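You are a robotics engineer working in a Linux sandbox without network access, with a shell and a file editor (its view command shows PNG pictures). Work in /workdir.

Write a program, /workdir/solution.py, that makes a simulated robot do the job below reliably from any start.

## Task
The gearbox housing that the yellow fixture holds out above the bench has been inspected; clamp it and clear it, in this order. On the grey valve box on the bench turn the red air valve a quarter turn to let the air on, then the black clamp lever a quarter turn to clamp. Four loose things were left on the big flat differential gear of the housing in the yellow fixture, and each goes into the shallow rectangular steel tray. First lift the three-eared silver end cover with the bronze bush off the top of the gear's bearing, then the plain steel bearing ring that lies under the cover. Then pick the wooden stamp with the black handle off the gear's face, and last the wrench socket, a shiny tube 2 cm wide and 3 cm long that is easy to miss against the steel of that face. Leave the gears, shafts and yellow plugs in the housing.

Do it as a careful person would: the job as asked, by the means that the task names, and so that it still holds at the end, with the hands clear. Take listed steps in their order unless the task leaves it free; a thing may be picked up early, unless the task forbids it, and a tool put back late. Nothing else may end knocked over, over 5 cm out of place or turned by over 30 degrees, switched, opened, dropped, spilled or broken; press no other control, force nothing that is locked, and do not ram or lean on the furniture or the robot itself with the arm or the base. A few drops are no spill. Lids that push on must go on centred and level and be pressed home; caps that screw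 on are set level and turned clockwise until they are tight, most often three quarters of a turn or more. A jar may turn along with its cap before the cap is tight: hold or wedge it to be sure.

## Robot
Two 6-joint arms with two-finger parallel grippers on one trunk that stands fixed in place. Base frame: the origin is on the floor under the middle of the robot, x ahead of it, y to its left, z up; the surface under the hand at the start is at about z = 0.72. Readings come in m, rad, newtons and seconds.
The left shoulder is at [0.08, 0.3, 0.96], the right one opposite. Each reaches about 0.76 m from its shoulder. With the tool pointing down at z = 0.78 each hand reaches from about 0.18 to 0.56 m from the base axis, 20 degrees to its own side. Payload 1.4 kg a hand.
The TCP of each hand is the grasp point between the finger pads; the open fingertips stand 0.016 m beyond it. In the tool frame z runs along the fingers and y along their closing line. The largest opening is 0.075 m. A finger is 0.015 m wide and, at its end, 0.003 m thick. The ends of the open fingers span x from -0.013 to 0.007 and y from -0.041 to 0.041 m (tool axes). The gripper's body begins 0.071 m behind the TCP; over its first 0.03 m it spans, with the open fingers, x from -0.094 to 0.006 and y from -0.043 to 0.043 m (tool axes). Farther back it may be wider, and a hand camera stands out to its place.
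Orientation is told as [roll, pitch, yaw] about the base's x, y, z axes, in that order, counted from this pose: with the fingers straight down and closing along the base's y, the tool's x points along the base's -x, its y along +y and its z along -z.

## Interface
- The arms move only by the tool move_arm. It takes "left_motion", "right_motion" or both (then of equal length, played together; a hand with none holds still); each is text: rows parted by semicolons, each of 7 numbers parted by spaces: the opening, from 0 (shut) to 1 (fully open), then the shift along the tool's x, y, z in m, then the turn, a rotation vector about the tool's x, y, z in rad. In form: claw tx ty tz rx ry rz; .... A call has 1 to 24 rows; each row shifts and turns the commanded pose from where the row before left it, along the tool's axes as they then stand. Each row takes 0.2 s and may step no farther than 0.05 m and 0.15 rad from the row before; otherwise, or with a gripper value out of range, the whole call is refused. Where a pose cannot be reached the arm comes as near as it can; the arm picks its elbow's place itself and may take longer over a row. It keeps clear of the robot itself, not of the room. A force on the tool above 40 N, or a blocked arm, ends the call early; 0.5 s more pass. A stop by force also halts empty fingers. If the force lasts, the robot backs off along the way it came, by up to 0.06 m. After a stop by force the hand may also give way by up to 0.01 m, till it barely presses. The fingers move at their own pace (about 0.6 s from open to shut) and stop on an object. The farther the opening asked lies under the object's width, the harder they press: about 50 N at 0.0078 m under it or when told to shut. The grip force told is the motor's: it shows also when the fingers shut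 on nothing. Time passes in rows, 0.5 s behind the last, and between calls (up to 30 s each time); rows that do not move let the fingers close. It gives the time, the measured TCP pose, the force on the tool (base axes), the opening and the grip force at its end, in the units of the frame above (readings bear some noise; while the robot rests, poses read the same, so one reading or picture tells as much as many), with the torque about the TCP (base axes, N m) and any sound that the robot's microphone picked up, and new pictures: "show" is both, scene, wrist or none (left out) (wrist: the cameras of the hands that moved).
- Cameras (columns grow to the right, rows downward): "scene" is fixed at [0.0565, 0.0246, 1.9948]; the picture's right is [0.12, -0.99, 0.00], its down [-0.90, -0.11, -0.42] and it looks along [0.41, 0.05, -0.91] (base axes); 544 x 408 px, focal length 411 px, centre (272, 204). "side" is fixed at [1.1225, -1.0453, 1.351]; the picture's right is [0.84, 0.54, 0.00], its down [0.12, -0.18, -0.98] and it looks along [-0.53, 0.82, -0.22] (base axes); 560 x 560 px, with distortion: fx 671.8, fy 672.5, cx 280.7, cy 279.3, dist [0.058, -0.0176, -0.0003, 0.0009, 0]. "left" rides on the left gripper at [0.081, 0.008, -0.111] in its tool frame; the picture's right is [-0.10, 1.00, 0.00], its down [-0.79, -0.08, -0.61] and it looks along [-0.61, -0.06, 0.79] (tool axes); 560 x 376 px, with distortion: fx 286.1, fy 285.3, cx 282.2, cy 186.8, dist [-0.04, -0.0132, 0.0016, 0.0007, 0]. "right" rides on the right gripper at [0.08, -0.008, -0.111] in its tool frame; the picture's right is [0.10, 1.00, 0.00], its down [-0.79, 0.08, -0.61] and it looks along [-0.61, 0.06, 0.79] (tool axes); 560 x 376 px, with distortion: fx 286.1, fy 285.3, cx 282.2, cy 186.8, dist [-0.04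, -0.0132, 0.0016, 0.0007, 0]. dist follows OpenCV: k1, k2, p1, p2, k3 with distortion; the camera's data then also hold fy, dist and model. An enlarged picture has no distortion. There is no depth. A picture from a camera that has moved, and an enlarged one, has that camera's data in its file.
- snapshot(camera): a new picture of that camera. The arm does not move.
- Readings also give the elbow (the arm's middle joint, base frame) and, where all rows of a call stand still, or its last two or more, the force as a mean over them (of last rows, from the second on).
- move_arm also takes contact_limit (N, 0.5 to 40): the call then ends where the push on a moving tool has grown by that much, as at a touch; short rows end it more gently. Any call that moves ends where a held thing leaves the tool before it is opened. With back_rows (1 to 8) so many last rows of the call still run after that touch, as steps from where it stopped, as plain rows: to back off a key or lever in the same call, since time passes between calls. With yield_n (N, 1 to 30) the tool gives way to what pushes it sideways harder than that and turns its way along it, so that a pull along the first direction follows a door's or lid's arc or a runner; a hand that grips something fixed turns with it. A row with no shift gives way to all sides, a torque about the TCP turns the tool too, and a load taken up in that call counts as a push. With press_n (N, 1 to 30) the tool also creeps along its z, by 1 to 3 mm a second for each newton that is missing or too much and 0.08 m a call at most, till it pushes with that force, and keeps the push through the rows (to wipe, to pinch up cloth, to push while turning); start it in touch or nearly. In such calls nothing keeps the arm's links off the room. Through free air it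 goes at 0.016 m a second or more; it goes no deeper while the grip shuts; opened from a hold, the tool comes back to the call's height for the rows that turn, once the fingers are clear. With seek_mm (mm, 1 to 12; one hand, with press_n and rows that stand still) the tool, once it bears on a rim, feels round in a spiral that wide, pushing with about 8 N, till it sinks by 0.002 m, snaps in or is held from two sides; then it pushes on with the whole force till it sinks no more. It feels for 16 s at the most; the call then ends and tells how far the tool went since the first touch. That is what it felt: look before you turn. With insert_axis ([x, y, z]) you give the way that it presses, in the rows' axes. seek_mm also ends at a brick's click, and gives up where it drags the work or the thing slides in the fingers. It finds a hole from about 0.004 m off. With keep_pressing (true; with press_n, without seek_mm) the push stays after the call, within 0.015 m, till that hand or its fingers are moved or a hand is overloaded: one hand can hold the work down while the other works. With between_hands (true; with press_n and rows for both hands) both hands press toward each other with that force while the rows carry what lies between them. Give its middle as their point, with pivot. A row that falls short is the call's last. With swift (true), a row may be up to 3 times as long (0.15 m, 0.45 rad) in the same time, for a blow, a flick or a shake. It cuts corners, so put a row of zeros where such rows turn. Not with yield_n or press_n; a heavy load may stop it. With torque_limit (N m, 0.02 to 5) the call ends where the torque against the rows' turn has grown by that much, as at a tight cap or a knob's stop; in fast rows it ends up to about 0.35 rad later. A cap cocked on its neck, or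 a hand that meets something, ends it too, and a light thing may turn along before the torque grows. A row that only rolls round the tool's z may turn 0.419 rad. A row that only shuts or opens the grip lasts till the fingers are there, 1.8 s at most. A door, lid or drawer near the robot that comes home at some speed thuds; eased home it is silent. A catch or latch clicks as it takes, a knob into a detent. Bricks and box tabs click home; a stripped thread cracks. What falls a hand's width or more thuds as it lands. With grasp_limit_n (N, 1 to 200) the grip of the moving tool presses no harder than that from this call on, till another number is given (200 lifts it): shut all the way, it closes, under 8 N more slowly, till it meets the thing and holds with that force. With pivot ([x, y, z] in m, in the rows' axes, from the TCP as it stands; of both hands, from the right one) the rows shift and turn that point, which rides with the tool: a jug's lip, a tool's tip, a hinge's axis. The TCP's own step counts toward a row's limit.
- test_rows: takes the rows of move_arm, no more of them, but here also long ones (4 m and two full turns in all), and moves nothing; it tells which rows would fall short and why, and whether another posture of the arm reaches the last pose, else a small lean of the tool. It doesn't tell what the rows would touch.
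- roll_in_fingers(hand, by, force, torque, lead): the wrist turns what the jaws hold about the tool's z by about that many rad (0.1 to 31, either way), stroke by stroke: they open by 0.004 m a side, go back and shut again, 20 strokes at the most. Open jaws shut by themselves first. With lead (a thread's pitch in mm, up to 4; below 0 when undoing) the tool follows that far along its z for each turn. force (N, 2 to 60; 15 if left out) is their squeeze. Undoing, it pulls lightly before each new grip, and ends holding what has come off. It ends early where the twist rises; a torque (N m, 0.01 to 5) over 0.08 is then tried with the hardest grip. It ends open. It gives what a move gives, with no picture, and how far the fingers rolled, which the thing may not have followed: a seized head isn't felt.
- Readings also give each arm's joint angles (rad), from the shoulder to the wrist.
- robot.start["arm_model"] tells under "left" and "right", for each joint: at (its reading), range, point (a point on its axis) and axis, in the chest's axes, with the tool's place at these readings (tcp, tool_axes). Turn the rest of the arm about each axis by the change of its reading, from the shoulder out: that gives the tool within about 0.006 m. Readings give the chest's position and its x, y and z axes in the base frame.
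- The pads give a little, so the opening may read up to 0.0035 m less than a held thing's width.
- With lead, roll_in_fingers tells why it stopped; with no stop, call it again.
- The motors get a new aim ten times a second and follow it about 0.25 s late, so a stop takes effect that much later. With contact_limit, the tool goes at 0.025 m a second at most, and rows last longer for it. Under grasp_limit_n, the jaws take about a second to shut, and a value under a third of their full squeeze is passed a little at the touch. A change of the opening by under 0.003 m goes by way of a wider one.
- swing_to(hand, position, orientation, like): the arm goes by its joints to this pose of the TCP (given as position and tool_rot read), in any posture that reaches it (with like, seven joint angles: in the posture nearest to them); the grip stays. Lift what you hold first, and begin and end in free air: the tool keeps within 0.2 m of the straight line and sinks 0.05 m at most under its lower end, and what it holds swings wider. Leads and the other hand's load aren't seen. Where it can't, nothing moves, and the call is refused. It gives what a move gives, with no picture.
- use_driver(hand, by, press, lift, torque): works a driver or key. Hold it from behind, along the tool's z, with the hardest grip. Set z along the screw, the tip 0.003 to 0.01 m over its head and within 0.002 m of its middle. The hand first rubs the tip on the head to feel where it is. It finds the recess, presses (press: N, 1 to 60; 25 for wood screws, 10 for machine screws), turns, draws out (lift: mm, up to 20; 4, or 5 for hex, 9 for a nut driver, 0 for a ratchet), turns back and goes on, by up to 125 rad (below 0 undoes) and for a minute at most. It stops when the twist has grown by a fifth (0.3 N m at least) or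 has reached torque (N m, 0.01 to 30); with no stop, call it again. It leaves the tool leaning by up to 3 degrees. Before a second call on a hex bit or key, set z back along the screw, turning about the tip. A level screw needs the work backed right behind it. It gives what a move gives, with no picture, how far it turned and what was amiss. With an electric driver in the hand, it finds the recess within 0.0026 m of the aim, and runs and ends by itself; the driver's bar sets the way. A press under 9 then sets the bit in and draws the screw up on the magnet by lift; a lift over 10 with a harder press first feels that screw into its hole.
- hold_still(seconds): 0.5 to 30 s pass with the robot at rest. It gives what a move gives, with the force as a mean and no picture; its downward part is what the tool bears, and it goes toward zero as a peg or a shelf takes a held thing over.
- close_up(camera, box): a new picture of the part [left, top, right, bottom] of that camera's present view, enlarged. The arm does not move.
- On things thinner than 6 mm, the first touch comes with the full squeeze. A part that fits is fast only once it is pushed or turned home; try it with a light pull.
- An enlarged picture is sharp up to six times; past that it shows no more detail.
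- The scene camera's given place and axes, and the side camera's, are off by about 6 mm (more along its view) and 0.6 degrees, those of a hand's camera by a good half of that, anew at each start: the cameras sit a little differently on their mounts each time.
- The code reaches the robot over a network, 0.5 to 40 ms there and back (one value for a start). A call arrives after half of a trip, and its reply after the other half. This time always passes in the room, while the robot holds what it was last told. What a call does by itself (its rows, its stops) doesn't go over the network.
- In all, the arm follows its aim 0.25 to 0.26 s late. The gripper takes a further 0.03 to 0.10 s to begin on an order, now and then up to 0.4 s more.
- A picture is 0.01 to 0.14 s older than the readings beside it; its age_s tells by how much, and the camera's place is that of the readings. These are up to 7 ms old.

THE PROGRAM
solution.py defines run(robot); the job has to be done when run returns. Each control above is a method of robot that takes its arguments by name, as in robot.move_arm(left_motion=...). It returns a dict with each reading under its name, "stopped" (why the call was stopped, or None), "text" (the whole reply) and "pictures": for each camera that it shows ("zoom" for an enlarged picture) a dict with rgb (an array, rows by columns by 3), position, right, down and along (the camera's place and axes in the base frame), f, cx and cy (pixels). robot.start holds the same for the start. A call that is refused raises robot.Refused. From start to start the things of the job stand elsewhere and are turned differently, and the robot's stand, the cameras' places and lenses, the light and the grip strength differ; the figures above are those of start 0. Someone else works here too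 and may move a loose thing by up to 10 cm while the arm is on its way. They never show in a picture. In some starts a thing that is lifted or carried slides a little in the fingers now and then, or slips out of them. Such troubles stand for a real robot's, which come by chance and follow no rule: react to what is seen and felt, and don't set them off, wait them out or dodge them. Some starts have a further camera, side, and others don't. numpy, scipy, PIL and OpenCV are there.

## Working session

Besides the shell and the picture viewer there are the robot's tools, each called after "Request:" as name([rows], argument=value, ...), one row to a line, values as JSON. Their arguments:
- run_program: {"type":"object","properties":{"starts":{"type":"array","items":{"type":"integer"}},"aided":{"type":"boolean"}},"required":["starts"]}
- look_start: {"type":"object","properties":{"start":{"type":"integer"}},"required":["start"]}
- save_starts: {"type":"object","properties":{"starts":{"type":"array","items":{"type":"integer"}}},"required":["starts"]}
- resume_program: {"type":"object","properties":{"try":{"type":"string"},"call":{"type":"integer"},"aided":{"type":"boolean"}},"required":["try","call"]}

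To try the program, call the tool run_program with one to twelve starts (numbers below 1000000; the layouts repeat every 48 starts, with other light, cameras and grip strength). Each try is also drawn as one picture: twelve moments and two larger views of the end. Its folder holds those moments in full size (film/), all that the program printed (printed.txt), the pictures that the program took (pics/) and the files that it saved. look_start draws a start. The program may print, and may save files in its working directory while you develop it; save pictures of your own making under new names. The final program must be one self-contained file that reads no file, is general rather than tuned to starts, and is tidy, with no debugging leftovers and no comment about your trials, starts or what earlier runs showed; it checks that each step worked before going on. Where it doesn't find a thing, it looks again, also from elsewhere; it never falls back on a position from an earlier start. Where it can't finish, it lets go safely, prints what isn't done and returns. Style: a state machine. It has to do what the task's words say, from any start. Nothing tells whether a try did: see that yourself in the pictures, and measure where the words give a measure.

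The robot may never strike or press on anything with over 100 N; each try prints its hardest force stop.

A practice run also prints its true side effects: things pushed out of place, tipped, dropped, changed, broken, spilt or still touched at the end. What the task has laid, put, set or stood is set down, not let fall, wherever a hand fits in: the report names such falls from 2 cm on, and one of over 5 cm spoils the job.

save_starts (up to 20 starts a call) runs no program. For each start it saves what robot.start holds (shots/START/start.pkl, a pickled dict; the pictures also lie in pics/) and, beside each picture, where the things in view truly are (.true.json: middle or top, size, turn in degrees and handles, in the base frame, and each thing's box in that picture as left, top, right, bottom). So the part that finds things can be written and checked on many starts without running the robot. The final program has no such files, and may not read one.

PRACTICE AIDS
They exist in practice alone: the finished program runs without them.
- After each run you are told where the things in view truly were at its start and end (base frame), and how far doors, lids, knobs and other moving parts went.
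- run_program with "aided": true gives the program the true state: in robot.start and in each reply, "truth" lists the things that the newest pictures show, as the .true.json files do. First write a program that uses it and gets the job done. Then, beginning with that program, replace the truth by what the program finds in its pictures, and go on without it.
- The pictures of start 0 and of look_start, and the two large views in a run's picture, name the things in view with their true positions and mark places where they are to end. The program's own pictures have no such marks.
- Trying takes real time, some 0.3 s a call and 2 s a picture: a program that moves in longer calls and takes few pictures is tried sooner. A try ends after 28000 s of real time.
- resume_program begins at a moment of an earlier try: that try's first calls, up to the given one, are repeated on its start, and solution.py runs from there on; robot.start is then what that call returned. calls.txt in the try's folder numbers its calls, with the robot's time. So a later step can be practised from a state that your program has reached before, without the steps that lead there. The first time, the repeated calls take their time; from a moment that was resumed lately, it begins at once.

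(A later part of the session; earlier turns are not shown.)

Request:
run_program(starts=[2001,2005,2009,2013,2017,2021,2025,2029,2033,2037,2041,2045])

```text
start 2001: the program ran to its end; ended at 469 s after 300 calls; force stops 0; side effects: none; picture: runs/072_start2001/film.png
truly, at the start (base frame, m): red air valve middle [0.63, -0.146, 0.794], turned to 0.0 degrees (shut 0.0, open 90.0); black clamp lever middle [0.646, -0.255, 0.794], turned to 90.0 degrees (shut 0.0, open 90.0); bearing end cover middle [0.68, 0.246, 1.227], turned -90.0 degrees; steel drip tray middle [0.382, -0.171, 0.732], turned -75.0 degrees; bearing outer ring middle [0.677, 0.249, 1.209], turned -90.0 degrees; inspection stamp middle [0.608, 0.208, 1.195], turned -59.0 degrees; socket middle [0.615, 0.29, 1.175], turned -90.0 degrees; taper roller bearing middle [0.61, 0.31, 0.735], turned -90.0 degrees; taper roller bearing middle [0.61, 0.23, 0.735], turned -60.0 degrees; taper roller bearing middle [0.61, 0.15, 0.735], turned -30.0 degrees; blue parts tray middle [0.66, 0.19, 0.729], turned -90.0 degrees; taper roller bearing middle [0.61, 0.07, 0.735], turned 0.0 degrees; differential gear middle [0.677, 0.249, 1.111], turned -39.0 degrees; plugs drawer middle [0.436, -0.07, 0.597], slid to 0.0 (shut 0.0, open 0.36); bolts drawer middle [0.436, -0.57, 0.597], slid to 0.0 (shut 0.0, open 0.36); short-pinion output shaft middle [0.732, 0.135, 1.082], turned -22.0 degrees
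truly, at the end (base frame, m): red air valve middle [0.646, -0.13, 0.794], turned to 90.0 degrees (shut 0.0, open 90.0); black clamp lever middle [0.63, -0.271, 0.794], turned to -0.0 degrees (shut 0.0, open 90.0); bearing end cover middle [0.424, -0.175, 0.734], turned -128.0 degrees; steel drip tray middle [0.382, -0.171, 0.732], turned -75.0 degrees; bearing outer ring middle [0.327, -0.157, 0.732], turned -156.0 degrees; inspection stamp middle [0.329, -0.217, 0.758], turned -84.0 degrees; socket middle [0.421, -0.092, 0.738], turned -129.0 degrees; differential gear middle [0.677, 0.249, 1.111], turned -39.0 degrees; taper roller bearing middle [0.61, 0.31, 0.735], turned -90.0 degrees; taper roller bearing middle [0.61, 0.23, 0.735], turned -60.0 degrees; taper roller bearing middle [0.61, 0.15, 0.735], turned -30.0 degrees; short-pinion output shaft middle [0.732, 0.135, 1.082], turned -22.0 degrees; blue parts tray middle [0.66, 0.19, 0.729], turned -90.0 degrees; taper roller bearing middle [0.61, 0.07, 0.735], turned 0.0 degrees; gearbox housing middle [0.756, 0.218, 1.061], turned -39.0 degrees; wide-gear output shaft middle [0.808, 0.261, 1.079], turned -5.0 degrees
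truly, parts that move: red air valve turns from 0 (shut) to 90 (open) degrees: 0 at the start, 0 to 90 on the way, 90 at the end; black clamp lever turns from 0 (shut) to 90 (open) degrees: 90 at the start, -0 to 90 on the way, -0 at the end; plugs drawer slides from 0 (shut) to 360 (open) mm: 0 at the start, 0 to 0 on the way, 0 at the end; bolts drawer slides from 0 (shut) to 360 (open) mm: 0 at the start, 0 to 0 on the way, 0 at the end; gauge plunger slides from 0 (shut) to 37 (open) mm: -0 at the start, -0 to -0 on the way, -0 at the end; gauge lifting lever turns from 0 (shut) to 60 (open) degrees: -0 at the start, -0 to -0 on the way, -0 at the end; bronze bush slides from 0 (shut) to 11 (open) mm: 0 at the start, 0 to 0 on the way, 0 at the end; yellow clamp jaw slides from -3 (shut) to 40 (open) mm: 0.7 at the start, 0.7 to 0.7 on the way, 0.7 at the end
All done.

start 2005: the program ran to its end; ended at 402 s after 235 calls; force stops 0; side effects: none; picture: runs/072_start2005/film.png
truly, at the start (base frame, m): red air valve middle [0.53, -0.146, 0.794], turned to 0.0 degrees (shut 0.0, open 90.0); black clamp lever middle [0.546, -0.255, 0.794], turned to 90.0 degrees (shut 0.0, open 90.0); bearing end cover middle [0.58, 0.246, 1.227], turned -90.0 degrees; steel drip tray middle [0.305, -0.003, 0.732], turned -72.0 degrees; bearing outer ring middle [0.577, 0.249, 1.209], turned -90.0 degrees; inspection stamp middle [0.508, 0.208, 1.195], turned -59.0 degrees; socket middle [0.515, 0.29, 1.175], turned -90.0 degrees; taper roller bearing middle [0.51, 0.31, 0.735], turned -90.0 degrees; taper roller bearing middle [0.51, 0.23, 0.735], turned -60.0 degrees; taper roller bearing middle [0.51, 0.15, 0.735], turned -30.0 degrees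; blue parts tray middle [0.56, 0.19, 0.729], turned -90.0 degrees; taper roller bearing middle [0.51, 0.07, 0.735], turned 0.0 degrees; differential gear middle [0.577, 0.249, 1.111], turned -39.0 degrees; gauge plunger middle [0.59, -0.63, 0.801], slid to -0.0 (shut 0.0, open 0.037); short-pinion output shaft middle [0.632, 0.135, 1.082], turned -22.0 degrees; gauge lifting lever middle [0.595, -0.674, 0.858], turned to -0.0 degrees (shut 0.0, open 60.0)
truly, at the end (base frame, m): red air valve middle [0.546, -0.13, 0.794], turned to 90.0 degrees (shut 0.0, open 90.0); black clamp lever middle [0.53, -0.271, 0.794], turned to -0.0 degrees (shut 0.0, open 90.0); bearing end cover middle [0.343, -0.01, 0.734], turned -138.0 degrees; steel drip tray middle [0.305, -0.003, 0.732], turned -72.0 degrees; bearing outer ring middle [0.256, -0.054, 0.732], turned 125.0 degrees; inspection stamp middle [0.261, 0.023, 0.758], turned -152.0 degrees; socket middle [0.351, 0.066, 0.738], turned -129.0 degrees; differential gear middle [0.577, 0.249, 1.111], turned -39.0 degrees; taper roller bearing middle [0.51, 0.31, 0.735], turned -90.0 degrees; taper roller bearing middle [0.51, 0.23, 0.735], turned -60.0 degrees; taper roller bearing middle [0.51, 0.15, 0.735], turned -30.0 degrees; short-pinion output shaft middle [0.632, 0.135, 1.082], turned -22.0 degrees; blue parts tray middle [0.56, 0.19, 0.729], turned -90.0 degrees; bronze bush middle [0.343, -0.01, 0.745], slid to 0.0 (shut 0.0, open 0.011); taper roller bearing middle [0.51, 0.07, 0.735], turned 0.0 degrees; gauge lifting lever middle [0.595, -0.674, 0.858], turned to -0.0 degrees (shut 0.0, open 60.0)
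truly, parts that move: red air valve turns from 0 (shut) to 90 (open) degrees: 0 at the start, 0 to 90 on the way, 90 at the end; black clamp lever turns from 0 (shut) to 90 (open) degrees: 90 at the start, -0 to 90 on the way, -0 at the end; gauge plunger slides from 0 (shut) to 37 (open) mm: -0 at the start, -0 to -0 on the way, -0 at the end; gauge lifting lever turns from 0 (shut) to 60 (open) degrees: -0 at the start, -0 to -0 on the way, -0 at the end; bronze bush slides from 0 (shut) to 11 (open) mm: 0 at the start, 0 to 0 on the way, 0 at the end; plugs drawer slides from 0 (shut) to 360 (open) mm: 0 at the start, 0 to 0 on the way, 0 at the end; yellow clamp jaw slides from -3 (shut) to 40 (open) mm: 0.7 at the start, 0.7 to 0.7 on the way, 0.7 at the end
All done.

start 2009: the program ran to its end; ended at 395 s after 239 calls; force stops 0; side effects: none; picture: runs/072_start2009/film.png
truly, at the start (base frame, m): red air valve middle [0.58, -0.146, 0.794], turned to 0.0 degrees (shut 0.0, open 90.0); black clamp lever middle [0.596, -0.255, 0.794], turned to 90.0 degrees (shut 0.0, open 90.0); bearing end cover middle [0.63, 0.246, 1.227], turned -90.0 degrees; steel drip tray middle [0.336, -0.081, 0.732], turned -157.0 degrees; bearing outer ring middle [0.627, 0.249, 1.209], turned -90.0 degrees; inspection stamp middle [0.558, 0.208, 1.195], turned -59.0 degrees; socket middle [0.565, 0.29, 1.175], turned -90.0 degrees; taper roller bearing middle [0.56, 0.31, 0.735], turned -90.0 degrees; taper roller bearing middle [0.56, 0.23, 0.735], turned -60.0 degrees; taper roller bearing middle [0.56, 0.15, 0.735], turned -30.0 degrees; blue parts tray middle [0.61, 0.19, 0.729], turned -90.0 degrees; plugs drawer middle [0.386, -0.07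, 0.597], slid to 0.0 (shut 0.0, open 0.36); taper roller bearing middle [0.56, 0.07, 0.735], turned 0.0 degrees; bolts drawer middle [0.386, -0.57, 0.597], slid to 0.0 (shut 0.0, open 0.36); differential gear middle [0.627, 0.249, 1.111], turned -39.0 degrees; gauge power key middle [0.628, -0.63, 0.855], slid to -0.0 (shut 0.0, open 0.002)
truly, at the end (base frame, m): red air valve middle [0.596, -0.13, 0.794], turned to 90.0 degrees (shut 0.0, open 90.0); black clamp lever middle [0.58, -0.271, 0.794], turned to -0.0 degrees (shut 0.0, open 90.0); bearing end cover middle [0.361, -0.104, 0.734], turned -139.0 degrees; steel drip tray middle [0.336, -0.081, 0.732], turned -157.0 degrees; bearing outer ring middle [0.286, -0.046, 0.732], turned -122.0 degrees; inspection stamp middle [0.35, -0.013, 0.758], turned -105.0 degrees; socket middle [0.332, -0.174, 0.738], turned -130.0 degrees; differential gear middle [0.627, 0.249, 1.111], turned -39.0 degrees; taper roller bearing middle [0.56, 0.31, 0.735], turned -90.0 degrees; taper roller bearing middle [0.56, 0.23, 0.735], turned -60.0 degrees; taper roller bearing middle [0.56, 0.15, 0.735], turned -30.0 degrees; short-pinion output shaft middle [0.682, 0.135, 1.082], turned -22.0 degrees; blue parts tray middle [0.61, 0.19, 0.729], turned -90.0 degrees; taper roller bearing middle [0.56, 0.07, 0.735], turned 0.0 degrees; gauge power key middle [0.628, -0.63, 0.855], slid to -0.0 (shut 0.0, open 0.002); gearbox housing middle [0.706, 0.218, 1.061], turned -39.0 degrees
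truly, parts that move: red air valve turns from 0 (shut) to 90 (open) degrees: 0 at the start, 0 to 90 on the way, 90 at the end; black clamp lever turns from 0 (shut) to 90 (open) degrees: 90 at the start, -0 to 90 on the way, -0 at the end; plugs drawer slides from 0 (shut) to 360 (open) mm: 0 at the start, 0 to 0 on the way, 0 at the end; bolts drawer slides from 0 (shut) to 360 (open) mm: 0 at the start, 0 to 0 on the way, 0 at the end; gauge power key slides from 0 (shut) to 2 (open) mm: -0 at the start, -0 to -0 on the way, -0 at the end; gauge plunger slides from 0 (shut) to 37 (open) mm: -0 at the start, -0 to -0 on the way, -0 at the end; gauge lifting lever turns from 0 (shut) to 60 (open) degrees: -0 at the start, -0 to -0 on the way, -0 at the end; bronze bush slides from 0 (shut) to 11 (open) mm: 0 at the start, 0 to 0 on the way, 0 at the end
All done.

start 2013: the program ran to its end; ended at 612 s after 374 calls; force stops 0; side effects: none; picture: runs/072_start2013/film.png
truly, at the start (base frame, m): red air valve middle [0.63, -0.096, 0.794], turned to 0.0 degrees (shut 0.0, open 90.0); black clamp lever middle [0.646, -0.205, 0.794], turned to 90.0 degrees (shut 0.0, open 90.0); bearing end cover middle [0.68, 0.296, 1.227], turned -90.0 degrees; steel drip tray middle [0.381, -0.051, 0.732], turned 77.0 degrees; bearing outer ring middle [0.677, 0.299, 1.209], turned -90.0 degrees; inspection stamp middle [0.608, 0.258, 1.195], turned -59.0 degrees; socket middle [0.615, 0.34, 1.175], turned -90.0 degrees; taper roller bearing middle [0.61, 0.28, 0.735], turned -60.0 degrees; taper roller bearing middle [0.61, 0.36, 0.735], turned -90.0 degrees; taper roller bearing middle [0.61, 0.2, 0.735], turned -30.0 degrees; blue parts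 tray middle [0.66, 0.24, 0.729], turned -90.0 degrees; taper roller bearing middle [0.61, 0.12, 0.735], turned 0.0 degrees; bolts drawer middle [0.436, -0.52, 0.597], slid to 0.0 (shut 0.0, open 0.36); differential gear middle [0.677, 0.299, 1.111], turned -39.0 degrees; gauge power key middle [0.678, -0.58, 0.855], slid to -0.0 (shut 0.0, open 0.002); plugs drawer middle [0.436, -0.02, 0.597], slid to 0.0 (shut 0.0, open 0.36)
truly, at the end (base frame, m): red air valve middle [0.646, -0.08, 0.794], turned to 90.0 degrees (shut 0.0, open 90.0); black clamp lever middle [0.63, -0.221, 0.794], turned to -0.0 degrees (shut 0.0, open 90.0); bearing end cover middle [0.423, -0.074, 0.734], turned -162.0 degrees; steel drip tray middle [0.381, -0.051, 0.732], turned 77.0 degrees; bearing outer ring middle [0.344, -0.013, 0.732], turned -88.0 degrees; inspection stamp middle [0.315, -0.077, 0.758], turned -94.0 degrees; socket middle [0.452, -0.008, 0.738], turned -168.0 degrees; differential gear middle [0.677, 0.299, 1.111], turned -39.0 degrees; taper roller bearing middle [0.61, 0.28, 0.735], turned -60.0 degrees; taper roller bearing middle [0.61, 0.36, 0.735], turned -90.0 degrees; taper roller bearing middle [0.61, 0.2, 0.735], turned -30.0 degrees; short-pinion output shaft middle [0.732, 0.185, 1.082], turned -22.0 degrees; blue parts tray middle [0.66, 0.24, 0.729], turned -90.0 degrees; taper roller bearing middle [0.61, 0.12, 0.735], turned 0.0 degrees; gearbox housing middle [0.756, 0.268, 1.061], turned -39.0 degrees; wide-gear output shaft middle [0.808, 0.311, 1.079], turned -5.0 degrees
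truly, parts that move: red air valve turns from 0 (shut) to 90 (open) degrees: 0 at the start, 0 to 90 on the way, 90 at the end; black clamp lever turns from 0 (shut) to 90 (open) degrees: 90 at the start, -0 to 90 on the way, -0 at the end; bolts drawer slides from 0 (shut) to 360 (open) mm: 0 at the start, 0 to 0 on the way, 0 at the end; gauge power key slides from 0 (shut) to 2 (open) mm: -0 at the start, -0 to -0 on the way, -0 at the end; plugs drawer slides from 0 (shut) to 360 (open) mm: 0 at the start, 0 to 0 on the way, 0 at the end; gauge plunger slides from 0 (shut) to 37 (open) mm: -0 at the start, -0 to -0 on the way, -0 at the end; gauge lifting lever turns from 0 (shut) to 60 (open) degrees: -0 at the start, -0 to -0 on the way, -0 at the end; bronze bush slides from 0 (shut) to 11 (open) mm: 0 at the start, 0 to 0 on the way, 0 at the end
Setback: the left arm stopped in row 24 (left hand): the held thing left the tool; the commanded pose is now the measured one.
Setback: the left arm stopped in row 15 (left hand): the held thing left the tool; the commanded pose is now the measured one.
All done.

start 2017: the program ran to its end; ended at 403 s after 246 calls; force stops 0; side effects: none; picture: runs/072_start2017/film.png
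truly, at the start (base frame, m): red air valve middle [0.58, -0.146, 0.794], turned to 0.0 degrees (shut 0.0, open 90.0); black clamp lever middle [0.596, -0.255, 0.794], turned to 90.0 degrees (shut 0.0, open 90.0); bearing end cover middle [0.63, 0.246, 1.227], turned -90.0 degrees; steel drip tray middle [0.365, -0.104, 0.732], turned -22.0 degrees; bearing outer ring middle [0.627, 0.249, 1.209], turned -90.0 degrees; inspection stamp middle [0.558, 0.208, 1.195], turned -59.0 degrees; socket middle [0.565, 0.29, 1.175], turned -90.0 degrees; taper roller bearing middle [0.56, 0.31, 0.735], turned -90.0 degrees; taper roller bearing middle [0.56, 0.23, 0.735], turned -60.0 degrees; taper roller bearing middle [0.56, 0.15, 0.735], turned -30.0 degrees; blue parts tray middle [0.61, 0.19, 0.729], turned -90.0 degrees; plugs drawer middle [0.386, -0.07, 0.597], slid to 0.0 (shut 0.0, open 0.36); taper roller bearing middle [0.56, 0.07, 0.735], turned 0.0 degrees; bolts drawer middle [0.386, -0.57, 0.597], slid to 0.0 (shut 0.0, open 0.36); differential gear middle [0.627, 0.249, 1.111], turned -39.0 degrees; gauge plunger middle [0.64, -0.63, 0.801], slid to -0.0 (shut 0.0, open 0.037)
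truly, at the end (base frame, m): red air valve middle [0.596, -0.13, 0.794], turned to 90.0 degrees (shut 0.0, open 90.0); black clamp lever middle [0.58, -0.271, 0.794], turned to -0.0 degrees (shut 0.0, open 90.0); bearing end cover middle [0.354, -0.146, 0.734], turned -141.0 degrees; steel drip tray middle [0.365, -0.104, 0.732], turned -22.0 degrees; bearing outer ring middle [0.356, -0.05, 0.732], turned -98.0 degrees; inspection stamp middle [0.424, -0.07, 0.758], turned -103.0 degrees; socket middle [0.314, -0.099, 0.738], turned -128.0 degrees; differential gear middle [0.627, 0.249, 1.111], turned -39.0 degrees; taper roller bearing middle [0.56, 0.31, 0.735], turned -90.0 degrees; taper roller bearing middle [0.56, 0.23, 0.735], turned -60.0 degrees; taper roller bearing middle [0.56, 0.15, 0.735], turned -30.0 degrees; short-pinion output shaft middle [0.682, 0.135, 1.082], turned -22.0 degrees; blue parts tray middle [0.61, 0.19, 0.729], turned -90.0 degrees; taper roller bearing middle [0.56, 0.07, 0.735], turned 0.0 degrees; gearbox housing middle [0.706, 0.218, 1.061], turned -39.0 degrees; bolts drawer middle [0.386, -0.57, 0.597], slid to 0.0 (shut 0.0, open 0.36)
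truly, parts that move: red air valve turns from 0 (shut) to 90 (open) degrees: 0 at the start, 0 to 90 on the way, 90 at the end; black clamp lever turns from 0 (shut) to 90 (open) degrees: 90 at the start, -0 to 90 on the way, -0 at the end; plugs drawer slides from 0 (shut) to 360 (open) mm: 0 at the start, 0 to 0 on the way, 0 at the end; bolts drawer slides from 0 (shut) to 360 (open) mm: 0 at the start, 0 to 0 on the way, 0 at the end; gauge plunger slides from 0 (shut) to 37 (open) mm: -0 at the start, -0 to -0 on the way, -0 at the end; bronze bush slides from 0 (shut) to 11 (open) mm: 0 at the start, 0 to 0 on the way, 0 at the end; yellow clamp jaw slides from -3 (shut) to 40 (open) mm: 0.7 at the start, 0.7 to 0.7 on the way, 0.7 at the end; gauge lifting lever turns from 0 (shut) to 60 (open) degrees: -0 at the start, -0 to -0 on the way, -0 at the end
Setback: the left hand does not recognise what is before it.
All done.

start 2021: the program ran to its end; ended at 404 s after 246 calls; force stops 0; side effects: none; picture: runs/072_start2021/film.png
truly, at the start (base frame, m): red air valve middle [0.58, -0.146, 0.794], turned to 0.0 degrees (shut 0.0, open 90.0); black clamp lever middle [0.596, -0.255, 0.794], turned to 90.0 degrees (shut 0.0, open 90.0); bearing end cover middle [0.63, 0.246, 1.227], turned -90.0 degrees; steel drip tray middle [0.379, -0.176, 0.732], turned -131.0 degrees; bearing outer ring middle [0.627, 0.249, 1.209], turned -90.0 degrees; inspection stamp middle [0.558, 0.208, 1.195], turned -59.0 degrees; socket middle [0.565, 0.29, 1.175], turned -90.0 degrees; taper roller bearing middle [0.56, 0.31, 0.735], turned -90.0 degrees; taper roller bearing middle [0.56, 0.23, 0.735], turned -60.0 degrees; taper roller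 bearing middle [0.56, 0.15, 0.735], turned -30.0 degrees; blue parts tray middle [0.61, 0.19, 0.729], turned -90.0 degrees; plugs drawer middle [0.386, -0.07, 0.597], slid to 0.0 (shut 0.0, open 0.36); taper roller bearing middle [0.56, 0.07, 0.735], turned 0.0 degrees; bolts drawer middle [0.386, -0.57, 0.597], slid to 0.0 (shut 0.0, open 0.36); differential gear middle [0.627, 0.249, 1.111], turned -39.0 degrees; gauge power key middle [0.628, -0.63, 0.855], slid to -0.0 (shut 0.0, open 0.002)
truly, at the end (base frame, m): red air valve middle [0.596, -0.13, 0.794], turned to 90.0 degrees (shut 0.0, open 90.0); black clamp lever middle [0.58, -0.271, 0.794], turned to -0.0 degrees (shut 0.0, open 90.0); bearing end cover middle [0.397, -0.216, 0.734], turned -140.0 degrees; steel drip tray middle [0.379, -0.176, 0.732], turned -131.0 degrees; bearing outer ring middle [0.359, -0.121, 0.732], turned -69.0 degrees; inspection stamp middle [0.31, -0.168, 0.758], turned -120.0 degrees; socket middle [0.46, -0.194, 0.738], turned -102.0 degrees; differential gear middle [0.627, 0.249, 1.111], turned -39.0 degrees; taper roller bearing middle [0.56, 0.31, 0.735], turned -90.0 degrees; taper roller bearing middle [0.56, 0.23, 0.735], turned -60.0 degrees; short-pinion output shaft middle [0.682, 0.135, 1.082], turned -22.0 degrees; taper roller bearing middle [0.56, 0.15, 0.735], turned -30.0 degrees; blue parts tray middle [0.61, 0.19, 0.729], turned -90.0 degrees; taper roller bearing middle [0.56, 0.07, 0.735], turned 0.0 degrees; gearbox housing middle [0.706, 0.218, 1.061], turned -39.0 degrees; wide-gear output shaft middle [0.758, 0.261, 1.079], turned -5.0 degrees
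truly, parts that move: red air valve turns from 0 (shut) to 90 (open) degrees: 0 at the start, 0 to 90 on the way, 90 at the end; black clamp lever turns from 0 (shut) to 90 (open) degrees: 90 at the start, -0 to 90 on the way, -0 at the end; plugs drawer slides from 0 (shut) to 360 (open) mm: 0 at the start, 0 to 0 on the way, 0 at the end; bolts drawer slides from 0 (shut) to 360 (open) mm: 0 at the start, 0 to 0 on the way, 0 at the end; gauge power key slides from 0 (shut) to 2 (open) mm: -0 at the start, -0 to -0 on the way, -0 at the end; gauge plunger slides from 0 (shut) to 37 (open) mm: -0 at the start, -0 to -0 on the way, -0 at the end; bronze bush slides from 0 (shut) to 11 (open) mm: 0 at the start, 0 to 0 on the way, 0 at the end; yellow clamp jaw slides from -3 (shut) to 40 (open) mm: 0.7 at the start, 0.7 to 0.7 on the way, 0.7 at the end
All done.

start 2025: the program ran to its end; ended at 396 s after 239 calls; force stops 0; side effects: none; picture: runs/072_start2025/film.png
truly, at the start (base frame, m): red air valve middle [0.58, -0.096, 0.794], turned to 0.0 degrees (shut 0.0, open 90.0); black clamp lever middle [0.596, -0.205, 0.794], turned to 90.0 degrees (shut 0.0, open 90.0); bearing end cover middle [0.63, 0.296, 1.227], turned -90.0 degrees; steel drip tray middle [0.362, -0.097, 0.732], turned -71.0 degrees; bearing outer ring middle [0.627, 0.299, 1.209], turned -90.0 degrees; inspection stamp middle [0.558, 0.258, 1.195], turned -59.0 degrees; socket middle [0.565, 0.34, 1.175], turned -90.0 degrees; taper roller bearing middle [0.56, 0.28, 0.735], turned -60.0 degrees; taper roller bearing middle [0.56, 0.36, 0.735], turned -90.0 degrees; taper roller bearing middle [0.56, 0.2, 0.735], turned -30.0 degrees; taper roller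 bearing middle [0.56, 0.12, 0.735], turned 0.0 degrees; blue parts tray middle [0.61, 0.24, 0.729], turned -90.0 degrees; bolts drawer middle [0.386, -0.52, 0.597], slid to 0.0 (shut 0.0, open 0.36); gauge power key middle [0.628, -0.58, 0.855], slid to -0.0 (shut 0.0, open 0.002); gauge plunger middle [0.64, -0.58, 0.801], slid to -0.0 (shut 0.0, open 0.037); differential gear middle [0.627, 0.299, 1.111], turned -39.0 degrees
truly, at the end (base frame, m): red air valve middle [0.596, -0.08, 0.794], turned to 90.0 degrees (shut 0.0, open 90.0); black clamp lever middle [0.58, -0.221, 0.794], turned to -0.0 degrees (shut 0.0, open 90.0); bearing end cover middle [0.403, -0.105, 0.734], turned -142.0 degrees; steel drip tray middle [0.362, -0.097, 0.732], turned -71.0 degrees; bearing outer ring middle [0.305, -0.083, 0.732], turned -130.0 degrees; inspection stamp middle [0.326, -0.146, 0.758], turned -112.0 degrees; socket middle [0.406, -0.022, 0.738], turned -126.0 degrees; differential gear middle [0.627, 0.299, 1.111], turned -39.0 degrees; taper roller bearing middle [0.56, 0.28, 0.735], turned -60.0 degrees; taper roller bearing middle [0.56, 0.36, 0.735], turned -90.0 degrees; taper roller bearing middle [0.56, 0.2, 0.735], turned -30.0 degrees; short-pinion output shaft middle [0.682, 0.185, 1.082], turned -22.0 degrees; blue parts tray middle [0.61, 0.24, 0.729], turned -90.0 degrees; taper roller bearing middle [0.56, 0.12, 0.735], turned 0.0 degrees; gauge power key middle [0.628, -0.58, 0.855], slid to -0.0 (shut 0.0, open 0.002); gearbox housing middle [0.706, 0.268, 1.061], turned -39.0 degrees
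truly, parts that move: red air valve turns from 0 (shut) to 90 (open) degrees: 0 at the start, 0 to 90 on the way, 90 at the end; black clamp lever turns from 0 (shut) to 90 (open) degrees: 90 at the start, -0 to 90 on the way, -0 at the end; bolts drawer slides from 0 (shut) to 360 (open) mm: 0 at the start, 0 to 0 on the way, 0 at the end; gauge power key slides from 0 (shut) to 2 (open) mm: -0 at the start, -0 to -0 on the way, -0 at the end; gauge plunger slides from 0 (shut) to 37 (open) mm: -0 at the start, -0 to -0 on the way, -0 at the end; plugs drawer slides from 0 (shut) to 360 (open) mm: 0 at the start, 0 to 0 on the way, 0 at the end; gauge lifting lever turns from 0 (shut) to 60 (open) degrees: -0 at the start, -0 to -0 on the way, -0 at the end; bronze bush slides from 0 (shut) to 11 (open) mm: 0 at the start, 0 to 0 on the way, 0 at the end
All done.

start 2029: the program ran to its end; ended at 260 s after 172 calls; force stops 0; side effects: bearing cup on the floor; picture: runs/072_start2029/film.png
truly, at the start (base frame, m): red air valve middle [0.58, -0.096, 0.794], turned to 0.0 degrees (shut 0.0, open 90.0); black clamp lever middle [0.596, -0.205, 0.794], turned to 90.0 degrees (shut 0.0, open 90.0); bearing end cover middle [0.63, 0.296, 1.227], turned -90.0 degrees; steel drip tray middle [0.349, 0.079, 0.732], turned 150.0 degrees; bearing outer ring middle [0.627, 0.299, 1.209], turned -90.0 degrees; inspection stamp middle [0.558, 0.258, 1.195], turned -59.0 degrees; socket middle [0.565, 0.34, 1.175], turned -90.0 degrees; taper roller bearing middle [0.56, 0.28, 0.735], turned -60.0 degrees; taper roller bearing middle [0.56, 0.36, 0.735], turned -90.0 degrees; taper roller bearing middle [0.56, 0.2, 0.735], turned -30.0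 degrees; taper roller bearing middle [0.56, 0.12, 0.735], turned 0.0 degrees; blue parts tray middle [0.61, 0.24, 0.729], turned -90.0 degrees; bolts drawer middle [0.386, -0.52, 0.597], slid to 0.0 (shut 0.0, open 0.36); gauge plunger middle [0.64, -0.58, 0.801], slid to -0.0 (shut 0.0, open 0.037); differential gear middle [0.627, 0.299, 1.111], turned -39.0 degrees; plugs drawer middle [0.386, -0.02, 0.597], slid to 0.0 (shut 0.0, open 0.36)
truly, at the end (base frame, m): red air valve middle [0.596, -0.08, 0.794], turned to 90.0 degrees (shut 0.0, open 90.0); black clamp lever middle [0.58, -0.221, 0.794], turned to -0.0 degrees (shut 0.0, open 90.0); bearing end cover middle [0.661, 0.14, 0.734], turned -43.0 degrees; steel drip tray middle [0.349, 0.079, 0.732], turned 150.0 degrees; bearing outer ring middle [0.057, 0.872, 0.008], turned 117.0 degrees; inspection stamp middle [0.558, 0.259, 1.195], turned -59.0 degrees; socket middle [0.565, 0.34, 1.175], turned -90.0 degrees; bolts drawer middle [0.386, -0.52, 0.597], slid to 0.0 (shut 0.0, open 0.36); gauge lifting lever middle [0.645, -0.624, 0.858], turned to -0.0 degrees (shut 0.0, open 60.0); gauge plunger middle [0.64, -0.58, 0.801], slid to -0.0 (shut 0.0, open 0.037)
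truly, parts that move: red air valve turns from 0 (shut) to 90 (open) degrees: 0 at the start, 0 to 90 on the way, 90 at the end; black clamp lever turns from 0 (shut) to 90 (open) degrees: 90 at the start, -0 to 90 on the way, -0 at the end; bolts drawer slides from 0 (shut) to 360 (open) mm: 0 at the start, 0 to 0 on the way, 0 at the end; gauge plunger slides from 0 (shut) to 37 (open) mm: -0 at the start, -0 to -0 on the way, -0 at the end; plugs drawer slides from 0 (shut) to 360 (open) mm: 0 at the start, 0 to 0 on the way, 0 at the end; gauge lifting lever turns from 0 (shut) to 60 (open) degrees: -0 at the start, -0 to -0 on the way, -0 at the end; bronze bush slides from 0 (shut) to 11 (open) mm: 0 at the start, 0 to 0 on the way, 0 at the end; yellow clamp jaw slides from -3 (shut) to 40 (open) mm: 0.7 at the start, 0.7 to 0.7 on the way, 0.7 at the end
Setback: the left arm stopped in row 10 (left hand): the held thing left the tool; the commanded pose is now the measured one.
Not done: the bearing ring, the stamp, the socket.

start 2033: the program ran to its end; ended at 399 s after 244 calls; force stops 0; side effects: none; picture: runs/072_start2033/film.png
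truly, at the start (base frame, m): red air valve middle [0.58, -0.146, 0.794], turned to 0.0 degrees (shut 0.0, open 90.0); black clamp lever middle [0.596, -0.255, 0.794], turned to 90.0 degrees (shut 0.0, open 90.0); bearing end cover middle [0.63, 0.246, 1.227], turned -90.0 degrees; steel drip tray middle [0.334, -0.069, 0.732], turned 166.0 degrees; bearing outer ring middle [0.627, 0.249, 1.209], turned -90.0 degrees; inspection stamp middle [0.558, 0.208, 1.195], turned -59.0 degrees; socket middle [0.565, 0.29, 1.175], turned -90.0 degrees; taper roller bearing middle [0.56, 0.31, 0.735], turned -90.0 degrees; taper roller bearing middle [0.56, 0.23, 0.735], turned -60.0 degrees; taper roller bearing middle [0.56, 0.15, 0.735], turned -30.0 degrees; blue parts tray middle [0.61, 0.19, 0.729], turned -90.0 degrees; plugs drawer middle [0.386, -0.07, 0.597], slid to 0.0 (shut 0.0, open 0.36); taper roller bearing middle [0.56, 0.07, 0.735], turned 0.0 degrees; bolts drawer middle [0.386, -0.57, 0.597], slid to 0.0 (shut 0.0, open 0.36); differential gear middle [0.627, 0.249, 1.111], turned -39.0 degrees; gauge plunger middle [0.64, -0.63, 0.801], slid to -0.0 (shut 0.0, open 0.037)
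truly, at the end (base frame, m): red air valve middle [0.596, -0.13, 0.794], turned to 90.0 degrees (shut 0.0, open 90.0); black clamp lever middle [0.58, -0.271, 0.794], turned to -0.0 degrees (shut 0.0, open 90.0); bearing end cover middle [0.343, -0.117, 0.734], turned -142.0 degrees; steel drip tray middle [0.334, -0.069, 0.732], turned 166.0 degrees; bearing outer ring middle [0.32, -0.023, 0.732], turned -100.0 degrees; inspection stamp middle [0.386, -0.015, 0.758], turned -104.0 degrees; socket middle [0.273, -0.128, 0.738], turned 170.0 degrees; differential gear middle [0.627, 0.249, 1.111], turned -39.0 degrees; taper roller bearing middle [0.56, 0.31, 0.735], turned -90.0 degrees; taper roller bearing middle [0.56, 0.23, 0.735], turned -60.0 degrees; taper roller bearing middle [0.56, 0.15, 0.735], turned -30.0 degrees; short-pinion output shaft middle [0.682, 0.135, 1.082], turned -22.0 degrees; blue parts tray middle [0.61, 0.19, 0.729], turned -90.0 degrees; taper roller bearing middle [0.56, 0.07, 0.735], turned 0.0 degrees; bolts drawer middle [0.386, -0.57, 0.597], slid to 0.0 (shut 0.0, open 0.36); gearbox housing middle [0.706, 0.218, 1.061], turned -39.0 degrees
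truly, parts that move: red air valve turns from 0 (shut) to 90 (open) degrees: 0 at the start, 0 to 90 on the way, 90 at the end; black clamp lever turns from 0 (shut) to 90 (open) degrees: 90 at the start, -0 to 90 on the way, -0 at the end; plugs drawer slides from 0 (shut) to 360 (open) mm: 0 at the start, 0 to 0 on the way, 0 at the end; bolts drawer slides from 0 (shut) to 360 (open) mm: 0 at the start, 0 to 0 on the way, 0 at the end; gauge plunger slides from 0 (shut) to 37 (open) mm: -0 at the start, -0 to -0 on the way, -0 at the end; bronze bush slides from 0 (shut) to 11 (open) mm: 0 at the start, 0 to 0 on the way, 0 at the end; yellow clamp jaw slides from -3 (shut) to 40 (open) mm: 0.7 at the start, 0.7 to 0.7 on the way, 0.7 at the end; gauge lifting lever turns from 0 (shut) to 60 (open) degrees: -0 at the start, -0 to -0 on the way, -0 at the end
All done.

start 2037: the program ran to its end; ended at 369 s after 236 calls; force stops 0; side effects: none; picture: runs/072_start2037/film.png
truly, at the start (base frame, m): red air valve middle [0.63, -0.146, 0.794], turned to 0.0 degrees (shut 0.0, open 90.0); black clamp lever middle [0.646, -0.255, 0.794], turned to 90.0 degrees (shut 0.0, open 90.0); bearing end cover middle [0.68, 0.246, 1.227], turned -90.0 degrees; steel drip tray middle [0.403, 0.033, 0.732], turned -142.0 degrees; bearing outer ring middle [0.677, 0.249, 1.209], turned -90.0 degrees; inspection stamp middle [0.608, 0.208, 1.195], turned -59.0 degrees; socket middle [0.615, 0.29, 1.175], turned -90.0 degrees; taper roller bearing middle [0.61, 0.31, 0.735], turned -90.0 degrees; taper roller bearing middle [0.61, 0.23, 0.735], turned -60.0 degrees; taper roller bearing middle [0.61, 0.15, 0.735], turned -30.0 degrees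; blue parts tray middle [0.66, 0.19, 0.729], turned -90.0 degrees; taper roller bearing middle [0.61, 0.07, 0.735], turned 0.0 degrees; differential gear middle [0.677, 0.249, 1.111], turned -39.0 degrees; plugs drawer middle [0.436, -0.07, 0.597], slid to 0.0 (shut 0.0, open 0.36); bolts drawer middle [0.436, -0.57, 0.597], slid to 0.0 (shut 0.0, open 0.36); short-pinion output shaft middle [0.732, 0.135, 1.082], turned -22.0 degrees
truly, at the end (base frame, m): red air valve middle [0.646, -0.13, 0.794], turned to 90.0 degrees (shut 0.0, open 90.0); black clamp lever middle [0.63, -0.271, 0.794], turned to -0.0 degrees (shut 0.0, open 90.0); bearing end cover middle [0.446, 0.01, 0.734], turned -116.0 degrees; steel drip tray middle [0.403, 0.033, 0.732], turned -142.0 degrees; bearing outer ring middle [0.352, 0.056, 0.732], turned -109.0 degrees; inspection stamp middle [0.399, 0.107, 0.758], turned -91.0 degrees; socket middle [0.392, -0.058, 0.738], turned -54.0 degrees; differential gear middle [0.677, 0.249, 1.111], turned -39.0 degrees; taper roller bearing middle [0.61, 0.23, 0.735], turned -60.0 degrees; taper roller bearing middle [0.61, 0.31, 0.735], turned -90.0 degrees; taper roller bearing middle [0.61, 0.15, 0.735], turned -30.0 degrees; bronze bush middle [0.446, 0.01, 0.745], slid to 0.0 (shut 0.0, open 0.011); short-pinion output shaft middle [0.732, 0.135, 1.082], turned -22.0 degrees; blue parts tray middle [0.66, 0.19, 0.729], turned -90.0 degrees; taper roller bearing middle [0.61, 0.07, 0.735], turned 0.0 degrees; gearbox housing middle [0.756, 0.218, 1.061], turned -39.0 degrees
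truly, parts that move: red air valve turns from 0 (shut) to 90 (open) degrees: 0 at the start, 0 to 90 on the way, 90 at the end; black clamp lever turns from 0 (shut) to 90 (open) degrees: 90 at the start, -0 to 90 on the way, -0 at the end; plugs drawer slides from 0 (shut) to 360 (open) mm: 0 at the start, 0 to 0 on the way, 0 at the end; bolts drawer slides from 0 (shut) to 360 (open) mm: 0 at the start, 0 to 0 on the way, 0 at the end; gauge plunger slides from 0 (shut) to 37 (open) mm: -0 at the start, -0 to -0 on the way, -0 at the end; bronze bush slides from 0 (shut) to 11 (open) mm: 0 at the start, 0 to 0 on the way, 0 at the end; yellow clamp jaw slides from -3 (shut) to 40 (open) mm: 0.7 at the start, 0.7 to 0.7 on the way, 0.7 at the end
All done.

start 2041: the program ran to its end; ended at 405 s after 266 calls; force stops 0; side effects: none; picture: runs/072_start2041/film.png
truly, at the start (base frame, m): red air valve middle [0.63, -0.146, 0.794], turned to 0.0 degrees (shut 0.0, open 90.0); black clamp lever middle [0.646, -0.255, 0.794], turned to 90.0 degrees (shut 0.0, open 90.0); bearing end cover middle [0.68, 0.246, 1.227], turned -90.0 degrees; steel drip tray middle [0.421, -0.005, 0.732], turned -30.0 degrees; bearing outer ring middle [0.677, 0.249, 1.209], turned -90.0 degrees; inspection stamp middle [0.608, 0.208, 1.195], turned -59.0 degrees; socket middle [0.615, 0.29, 1.175], turned -90.0 degrees; taper roller bearing middle [0.61, 0.31, 0.735], turned -90.0 degrees; taper roller bearing middle [0.61, 0.23, 0.735], turned -60.0 degrees; taper roller bearing middle [0.61, 0.15, 0.735], turned -30.0 degrees; blue parts tray middle [0.66, 0.19, 0.729], turned -90.0 degrees; taper roller bearing middle [0.61, 0.07, 0.735],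 turned 0.0 degrees; plugs drawer middle [0.436, -0.07, 0.597], slid to 0.0 (shut 0.0, open 0.36); differential gear middle [0.677, 0.249, 1.111], turned -39.0 degrees; short-pinion output shaft middle [0.732, 0.135, 1.082], turned -22.0 degrees; gauge power key middle [0.678, -0.63, 0.855], slid to -0.0 (shut 0.0, open 0.002)
truly, at the end (base frame, m): red air valve middle [0.646, -0.13, 0.794], turned to 90.0 degrees (shut 0.0, open 90.0); black clamp lever middle [0.63, -0.271, 0.794], turned to 0.1 degrees (shut 0.0, open 90.0); bearing end cover middle [0.417, -0.053, 0.734], turned -116.0 degrees; steel drip tray middle [0.421, -0.005, 0.732], turned -30.0 degrees; bearing outer ring middle [0.423, 0.04, 0.732], turned -74.0 degrees; inspection stamp middle [0.485, 0.034, 0.758], turned -108.0 degrees; socket middle [0.355, -0.003, 0.738], turned -103.0 degrees; differential gear middle [0.677, 0.249, 1.111], turned -39.0 degrees; taper roller bearing middle [0.61, 0.23, 0.735], turned -60.0 degrees; taper roller bearing middle [0.61, 0.31, 0.735], turned -90.0 degrees; taper roller bearing middle [0.61, 0.15, 0.735], turned -30.0 degrees; short-pinion output shaft middle [0.732, 0.135, 1.082], turned -22.0 degrees; blue parts tray middle [0.66, 0.19, 0.729], turned -90.0 degrees; taper roller bearing middle [0.61, 0.07, 0.735], turned 0.0 degrees; bronze bush middle [0.417, -0.053, 0.745], slid to 0.0 (shut 0.0, open 0.011); gearbox housing middle [0.756, 0.218, 1.061], turned -39.0 degrees
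truly, parts that move: red air valve turns from 0 (shut) to 90 (open) degrees: 0 at the start, 0 to 90 on the way, 90 at the end; black clamp lever turns from 0 (shut) to 90 (open) degrees: 90 at the start, 0.1 to 90 on the way, 0.1 at the end; plugs drawer slides from 0 (shut) to 360 (open) mm: 0 at the start, 0 to 0 on the way, 0 at the end; gauge power key slides from 0 (shut) to 2 (open) mm: -0 at the start, -0 to -0 on the way, -0 at the end; gauge plunger slides from 0 (shut) to 37 (open) mm: -0 at the start, -0 to -0 on the way, -0 at the end; gauge lifting lever turns from 0 (shut) to 60 (open) degrees: -0 at the start, -0 to -0 on the way, -0 at the end; bronze bush slides from 0 (shut) to 11 (open) mm: 0 at the start, 0 to 0 on the way, 0 at the end; bolts drawer slides from 0 (shut) to 360 (open) mm: 0 at the start, 0 to 0 on the way, 0 at the end
All done.

start 2045: the program ran to its end; ended at 401 s after 238 calls; force stops 0; side effects: none; picture: runs/072_start2045/film.png
truly, at the start (base frame, m): red air valve middle [0.58, -0.146, 0.794], turned to 0.0 degrees (shut 0.0, open 90.0); black clamp lever middle [0.596, -0.255, 0.794], turned to 90.0 degrees (shut 0.0, open 90.0); bearing end cover middle [0.63, 0.246, 1.227], turned -90.0 degrees; steel drip tray middle [0.388, -0.047, 0.732], turned 8.0 degrees; bearing outer ring middle [0.627, 0.249, 1.209], turned -90.0 degrees; inspection stamp middle [0.558, 0.208, 1.195], turned -59.0 degrees; socket middle [0.565, 0.29, 1.175], turned -90.0 degrees; taper roller bearing middle [0.56, 0.31, 0.735], turned -90.0 degrees; taper roller bearing middle [0.56, 0.23, 0.735], turned -60.0 degrees; taper roller bearing middle [0.56, 0.15, 0.735], turned -30.0 degrees; blue parts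 tray middle [0.61, 0.19, 0.729], turned -90.0 degrees; plugs drawer middle [0.386, -0.07, 0.597], slid to 0.0 (shut 0.0, open 0.36); taper roller bearing middle [0.56, 0.07, 0.735], turned 0.0 degrees; bolts drawer middle [0.386, -0.57, 0.597], slid to 0.0 (shut 0.0, open 0.36); differential gear middle [0.627, 0.249, 1.111], turned -39.0 degrees; gauge plunger middle [0.64, -0.63, 0.801], slid to -0.0 (shut 0.0, open 0.037)
truly, at the end (base frame, m): red air valve middle [0.596, -0.13, 0.794], turned to 90.0 degrees (shut 0.0, open 90.0); black clamp lever middle [0.58, -0.271, 0.794], turned to -0.0 degrees (shut 0.0, open 90.0); bearing end cover middle [0.41, -0.086, 0.734], turned -103.0 degrees; steel drip tray middle [0.388, -0.047, 0.732], turned 8.0 degrees; bearing outer ring middle [0.355, -0.004, 0.732], turned -74.0 degrees; inspection stamp middle [0.418, 0.019, 0.758], turned -96.0 degrees; socket middle [0.349, -0.114, 0.738], turned -136.0 degrees; differential gear middle [0.627, 0.249, 1.111], turned -39.0 degrees; taper roller bearing middle [0.56, 0.31, 0.735], turned -90.0 degrees; taper roller bearing middle [0.56, 0.23, 0.735], turned -60.0 degrees; taper roller bearing middle [0.56, 0.15, 0.735], turned -30.0 degrees; short-pinion output shaft middle [0.682, 0.135, 1.082], turned -22.0 degrees; blue parts tray middle [0.61, 0.19, 0.729], turned -90.0 degrees; taper roller bearing middle [0.56, 0.07, 0.735], turned 0.0 degrees; gearbox housing middle [0.706, 0.218, 1.061], turned -39.0 degrees; wide-gear output shaft middle [0.758, 0.261, 1.079], turned -5.0 degrees
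truly, parts that move: red air valve turns from 0 (shut) to 90 (open) degrees: 0 at the start, 0 to 90 on the way, 90 at the end; black clamp lever turns from 0 (shut) to 90 (open) degrees: 90 at the start, -0 to 90 on the way, -0 at the end; plugs drawer slides from 0 (shut) to 360 (open) mm: 0 at the start, 0 to 0 on the way, 0 at the end; bolts drawer slides from 0 (shut) to 360 (open) mm: 0 at the start, 0 to 0 on the way, 0 at the end; gauge plunger slides from 0 (shut) to 37 (open) mm: -0 at the start, -0 to -0 on the way, -0 at the end; bronze bush slides from 0 (shut) to 11 (open) mm: 0 at the start, 0 to 0 on the way, 0 at the end; yellow clamp jaw slides from -3 (shut) to 40 (open) mm: 0.7 at the start, 0.7 to 0.7 on the way, 0.7 at the end; gauge lifting lever turns from 0 (shut) to 60 (open) degrees: -0 at the start, -0 to -0 on the way, -0 at the end
All done.
```

```bash
cd /workdir; ls runs/072_start2029/pics | grep png | tr '\n' ' '; echo; sed -n 78,172p runs/072_start2029/calls.txt | awk '{printf "%s %s %s; ",$1,$2,substr($4,1,4)}'
```

```text
000_left.png 000_right.png 000_scene.png 000_side.png 001_zoom.png 002_zoom.png 003_zoom.png 007_right.png 037_right.png 063_right.png 067_scene.png 069_scene.png 071_scene.png 076_left.png 079_scene.png 080_zoom.png 082_left.png 086_left.png 091_left.png 095_left.png 108_scene.png 109_zoom.png 114_left.png 118_left.png 129_left.png 133_left.png 135_scene.png 136_zoom.png 137_zoom.png 140_scene.png 141_zoom.png 142_zoom.png 145_scene.png 146_zoom.png 148_left.png 151_left.png 156_left.png 159_left.png 177_scene.png 178_zoom.png 180_scene.png 181_zoom.png 183_scene.png 184_zoom.png 185_zoom.png 187_scene.png 188_zoom.png 190_left.png 191_scene.png 192_zoom.png 194_scene.png 195_zoom.png 196_zoom.png 198_scene.png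 199_zoom.png 200_zoom.png 
78 107.6 snap; 79 110.0 move; 80 110.9 move; 81 112.2 move; 82 113.1 move; 83 114.4 move; 84 115.5 move; 85 116.9 move; 86 118.0 move; 87 119.3 move; 88 122.9 move; 89 122.9 snap; 90 123.2 clos; 91 132.3 move; 92 135.4 move; 93 136.4 hold; 94 136.4 snap; 95 139.2 move; 96 140.2 hold; 97 140.3 snap; 98 142.1 move; 99 143.4 move; 100 144.5 move; 101 146.4 move; 102 147.7 move; 103 149.8 move; 104 151.1 move; 105 153.1 move; 106 154.1 hold; 107 154.1 snap; 108 155.8 move; 109 156.8 hold; 110 156.8 snap; 111 161.9 move; 112 161.9 snap; 113 162.3 clos; 114 162.8 clos; 115 175.6 move; 116 175.6 snap; 117 176.0 clos; 118 176.4 clos; 119 188.8 move; 120 188.8 snap; 121 188.8 clos; 122 190.6 hold; 123 190.6 snap; 124 192.6 move; 125 193.6 hold; 126 193.6 snap; 127 208.6 move; 128 210.1 move; 129 211.1 hold; 130 211.1 snap; 131 214.3 move; 132 215.3 hold; 133 215.3 snap; 134 218.7 move; 135 219.6 move; 136 220.9 move; 137 221.8 move; 138 222.7 move; 139 224.5 move; 140 225.6 move; 141 227.0 move; 142 228.3 move; 143 229.5 move; 144 232.0 move; 145 233.1 move; 146 233.8 swin; 147 236.9 move; 148 238.3 move; 149 238.3 snap; 150 238.7 clos; 151 241.0 move; 152 241.0 snap; 153 241.2 clos; 154 243.3 move; 155 243.3 snap; 156 243.7 clos; 157 244.0 clos; 158 251.1 move; 159 251.1 snap; 160 251.1 clos; 161 252.9 hold; 162 252.9 snap; 163 253.3 snap; 164 253.5 clos; 165 255.9 move; 166 255.9 snap; 167 256.2 clos; 168 256.6 clos; 169 259.6 move; 170 259.6 snap; 171 259.9 clos; 172 260.2 clos; 
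```

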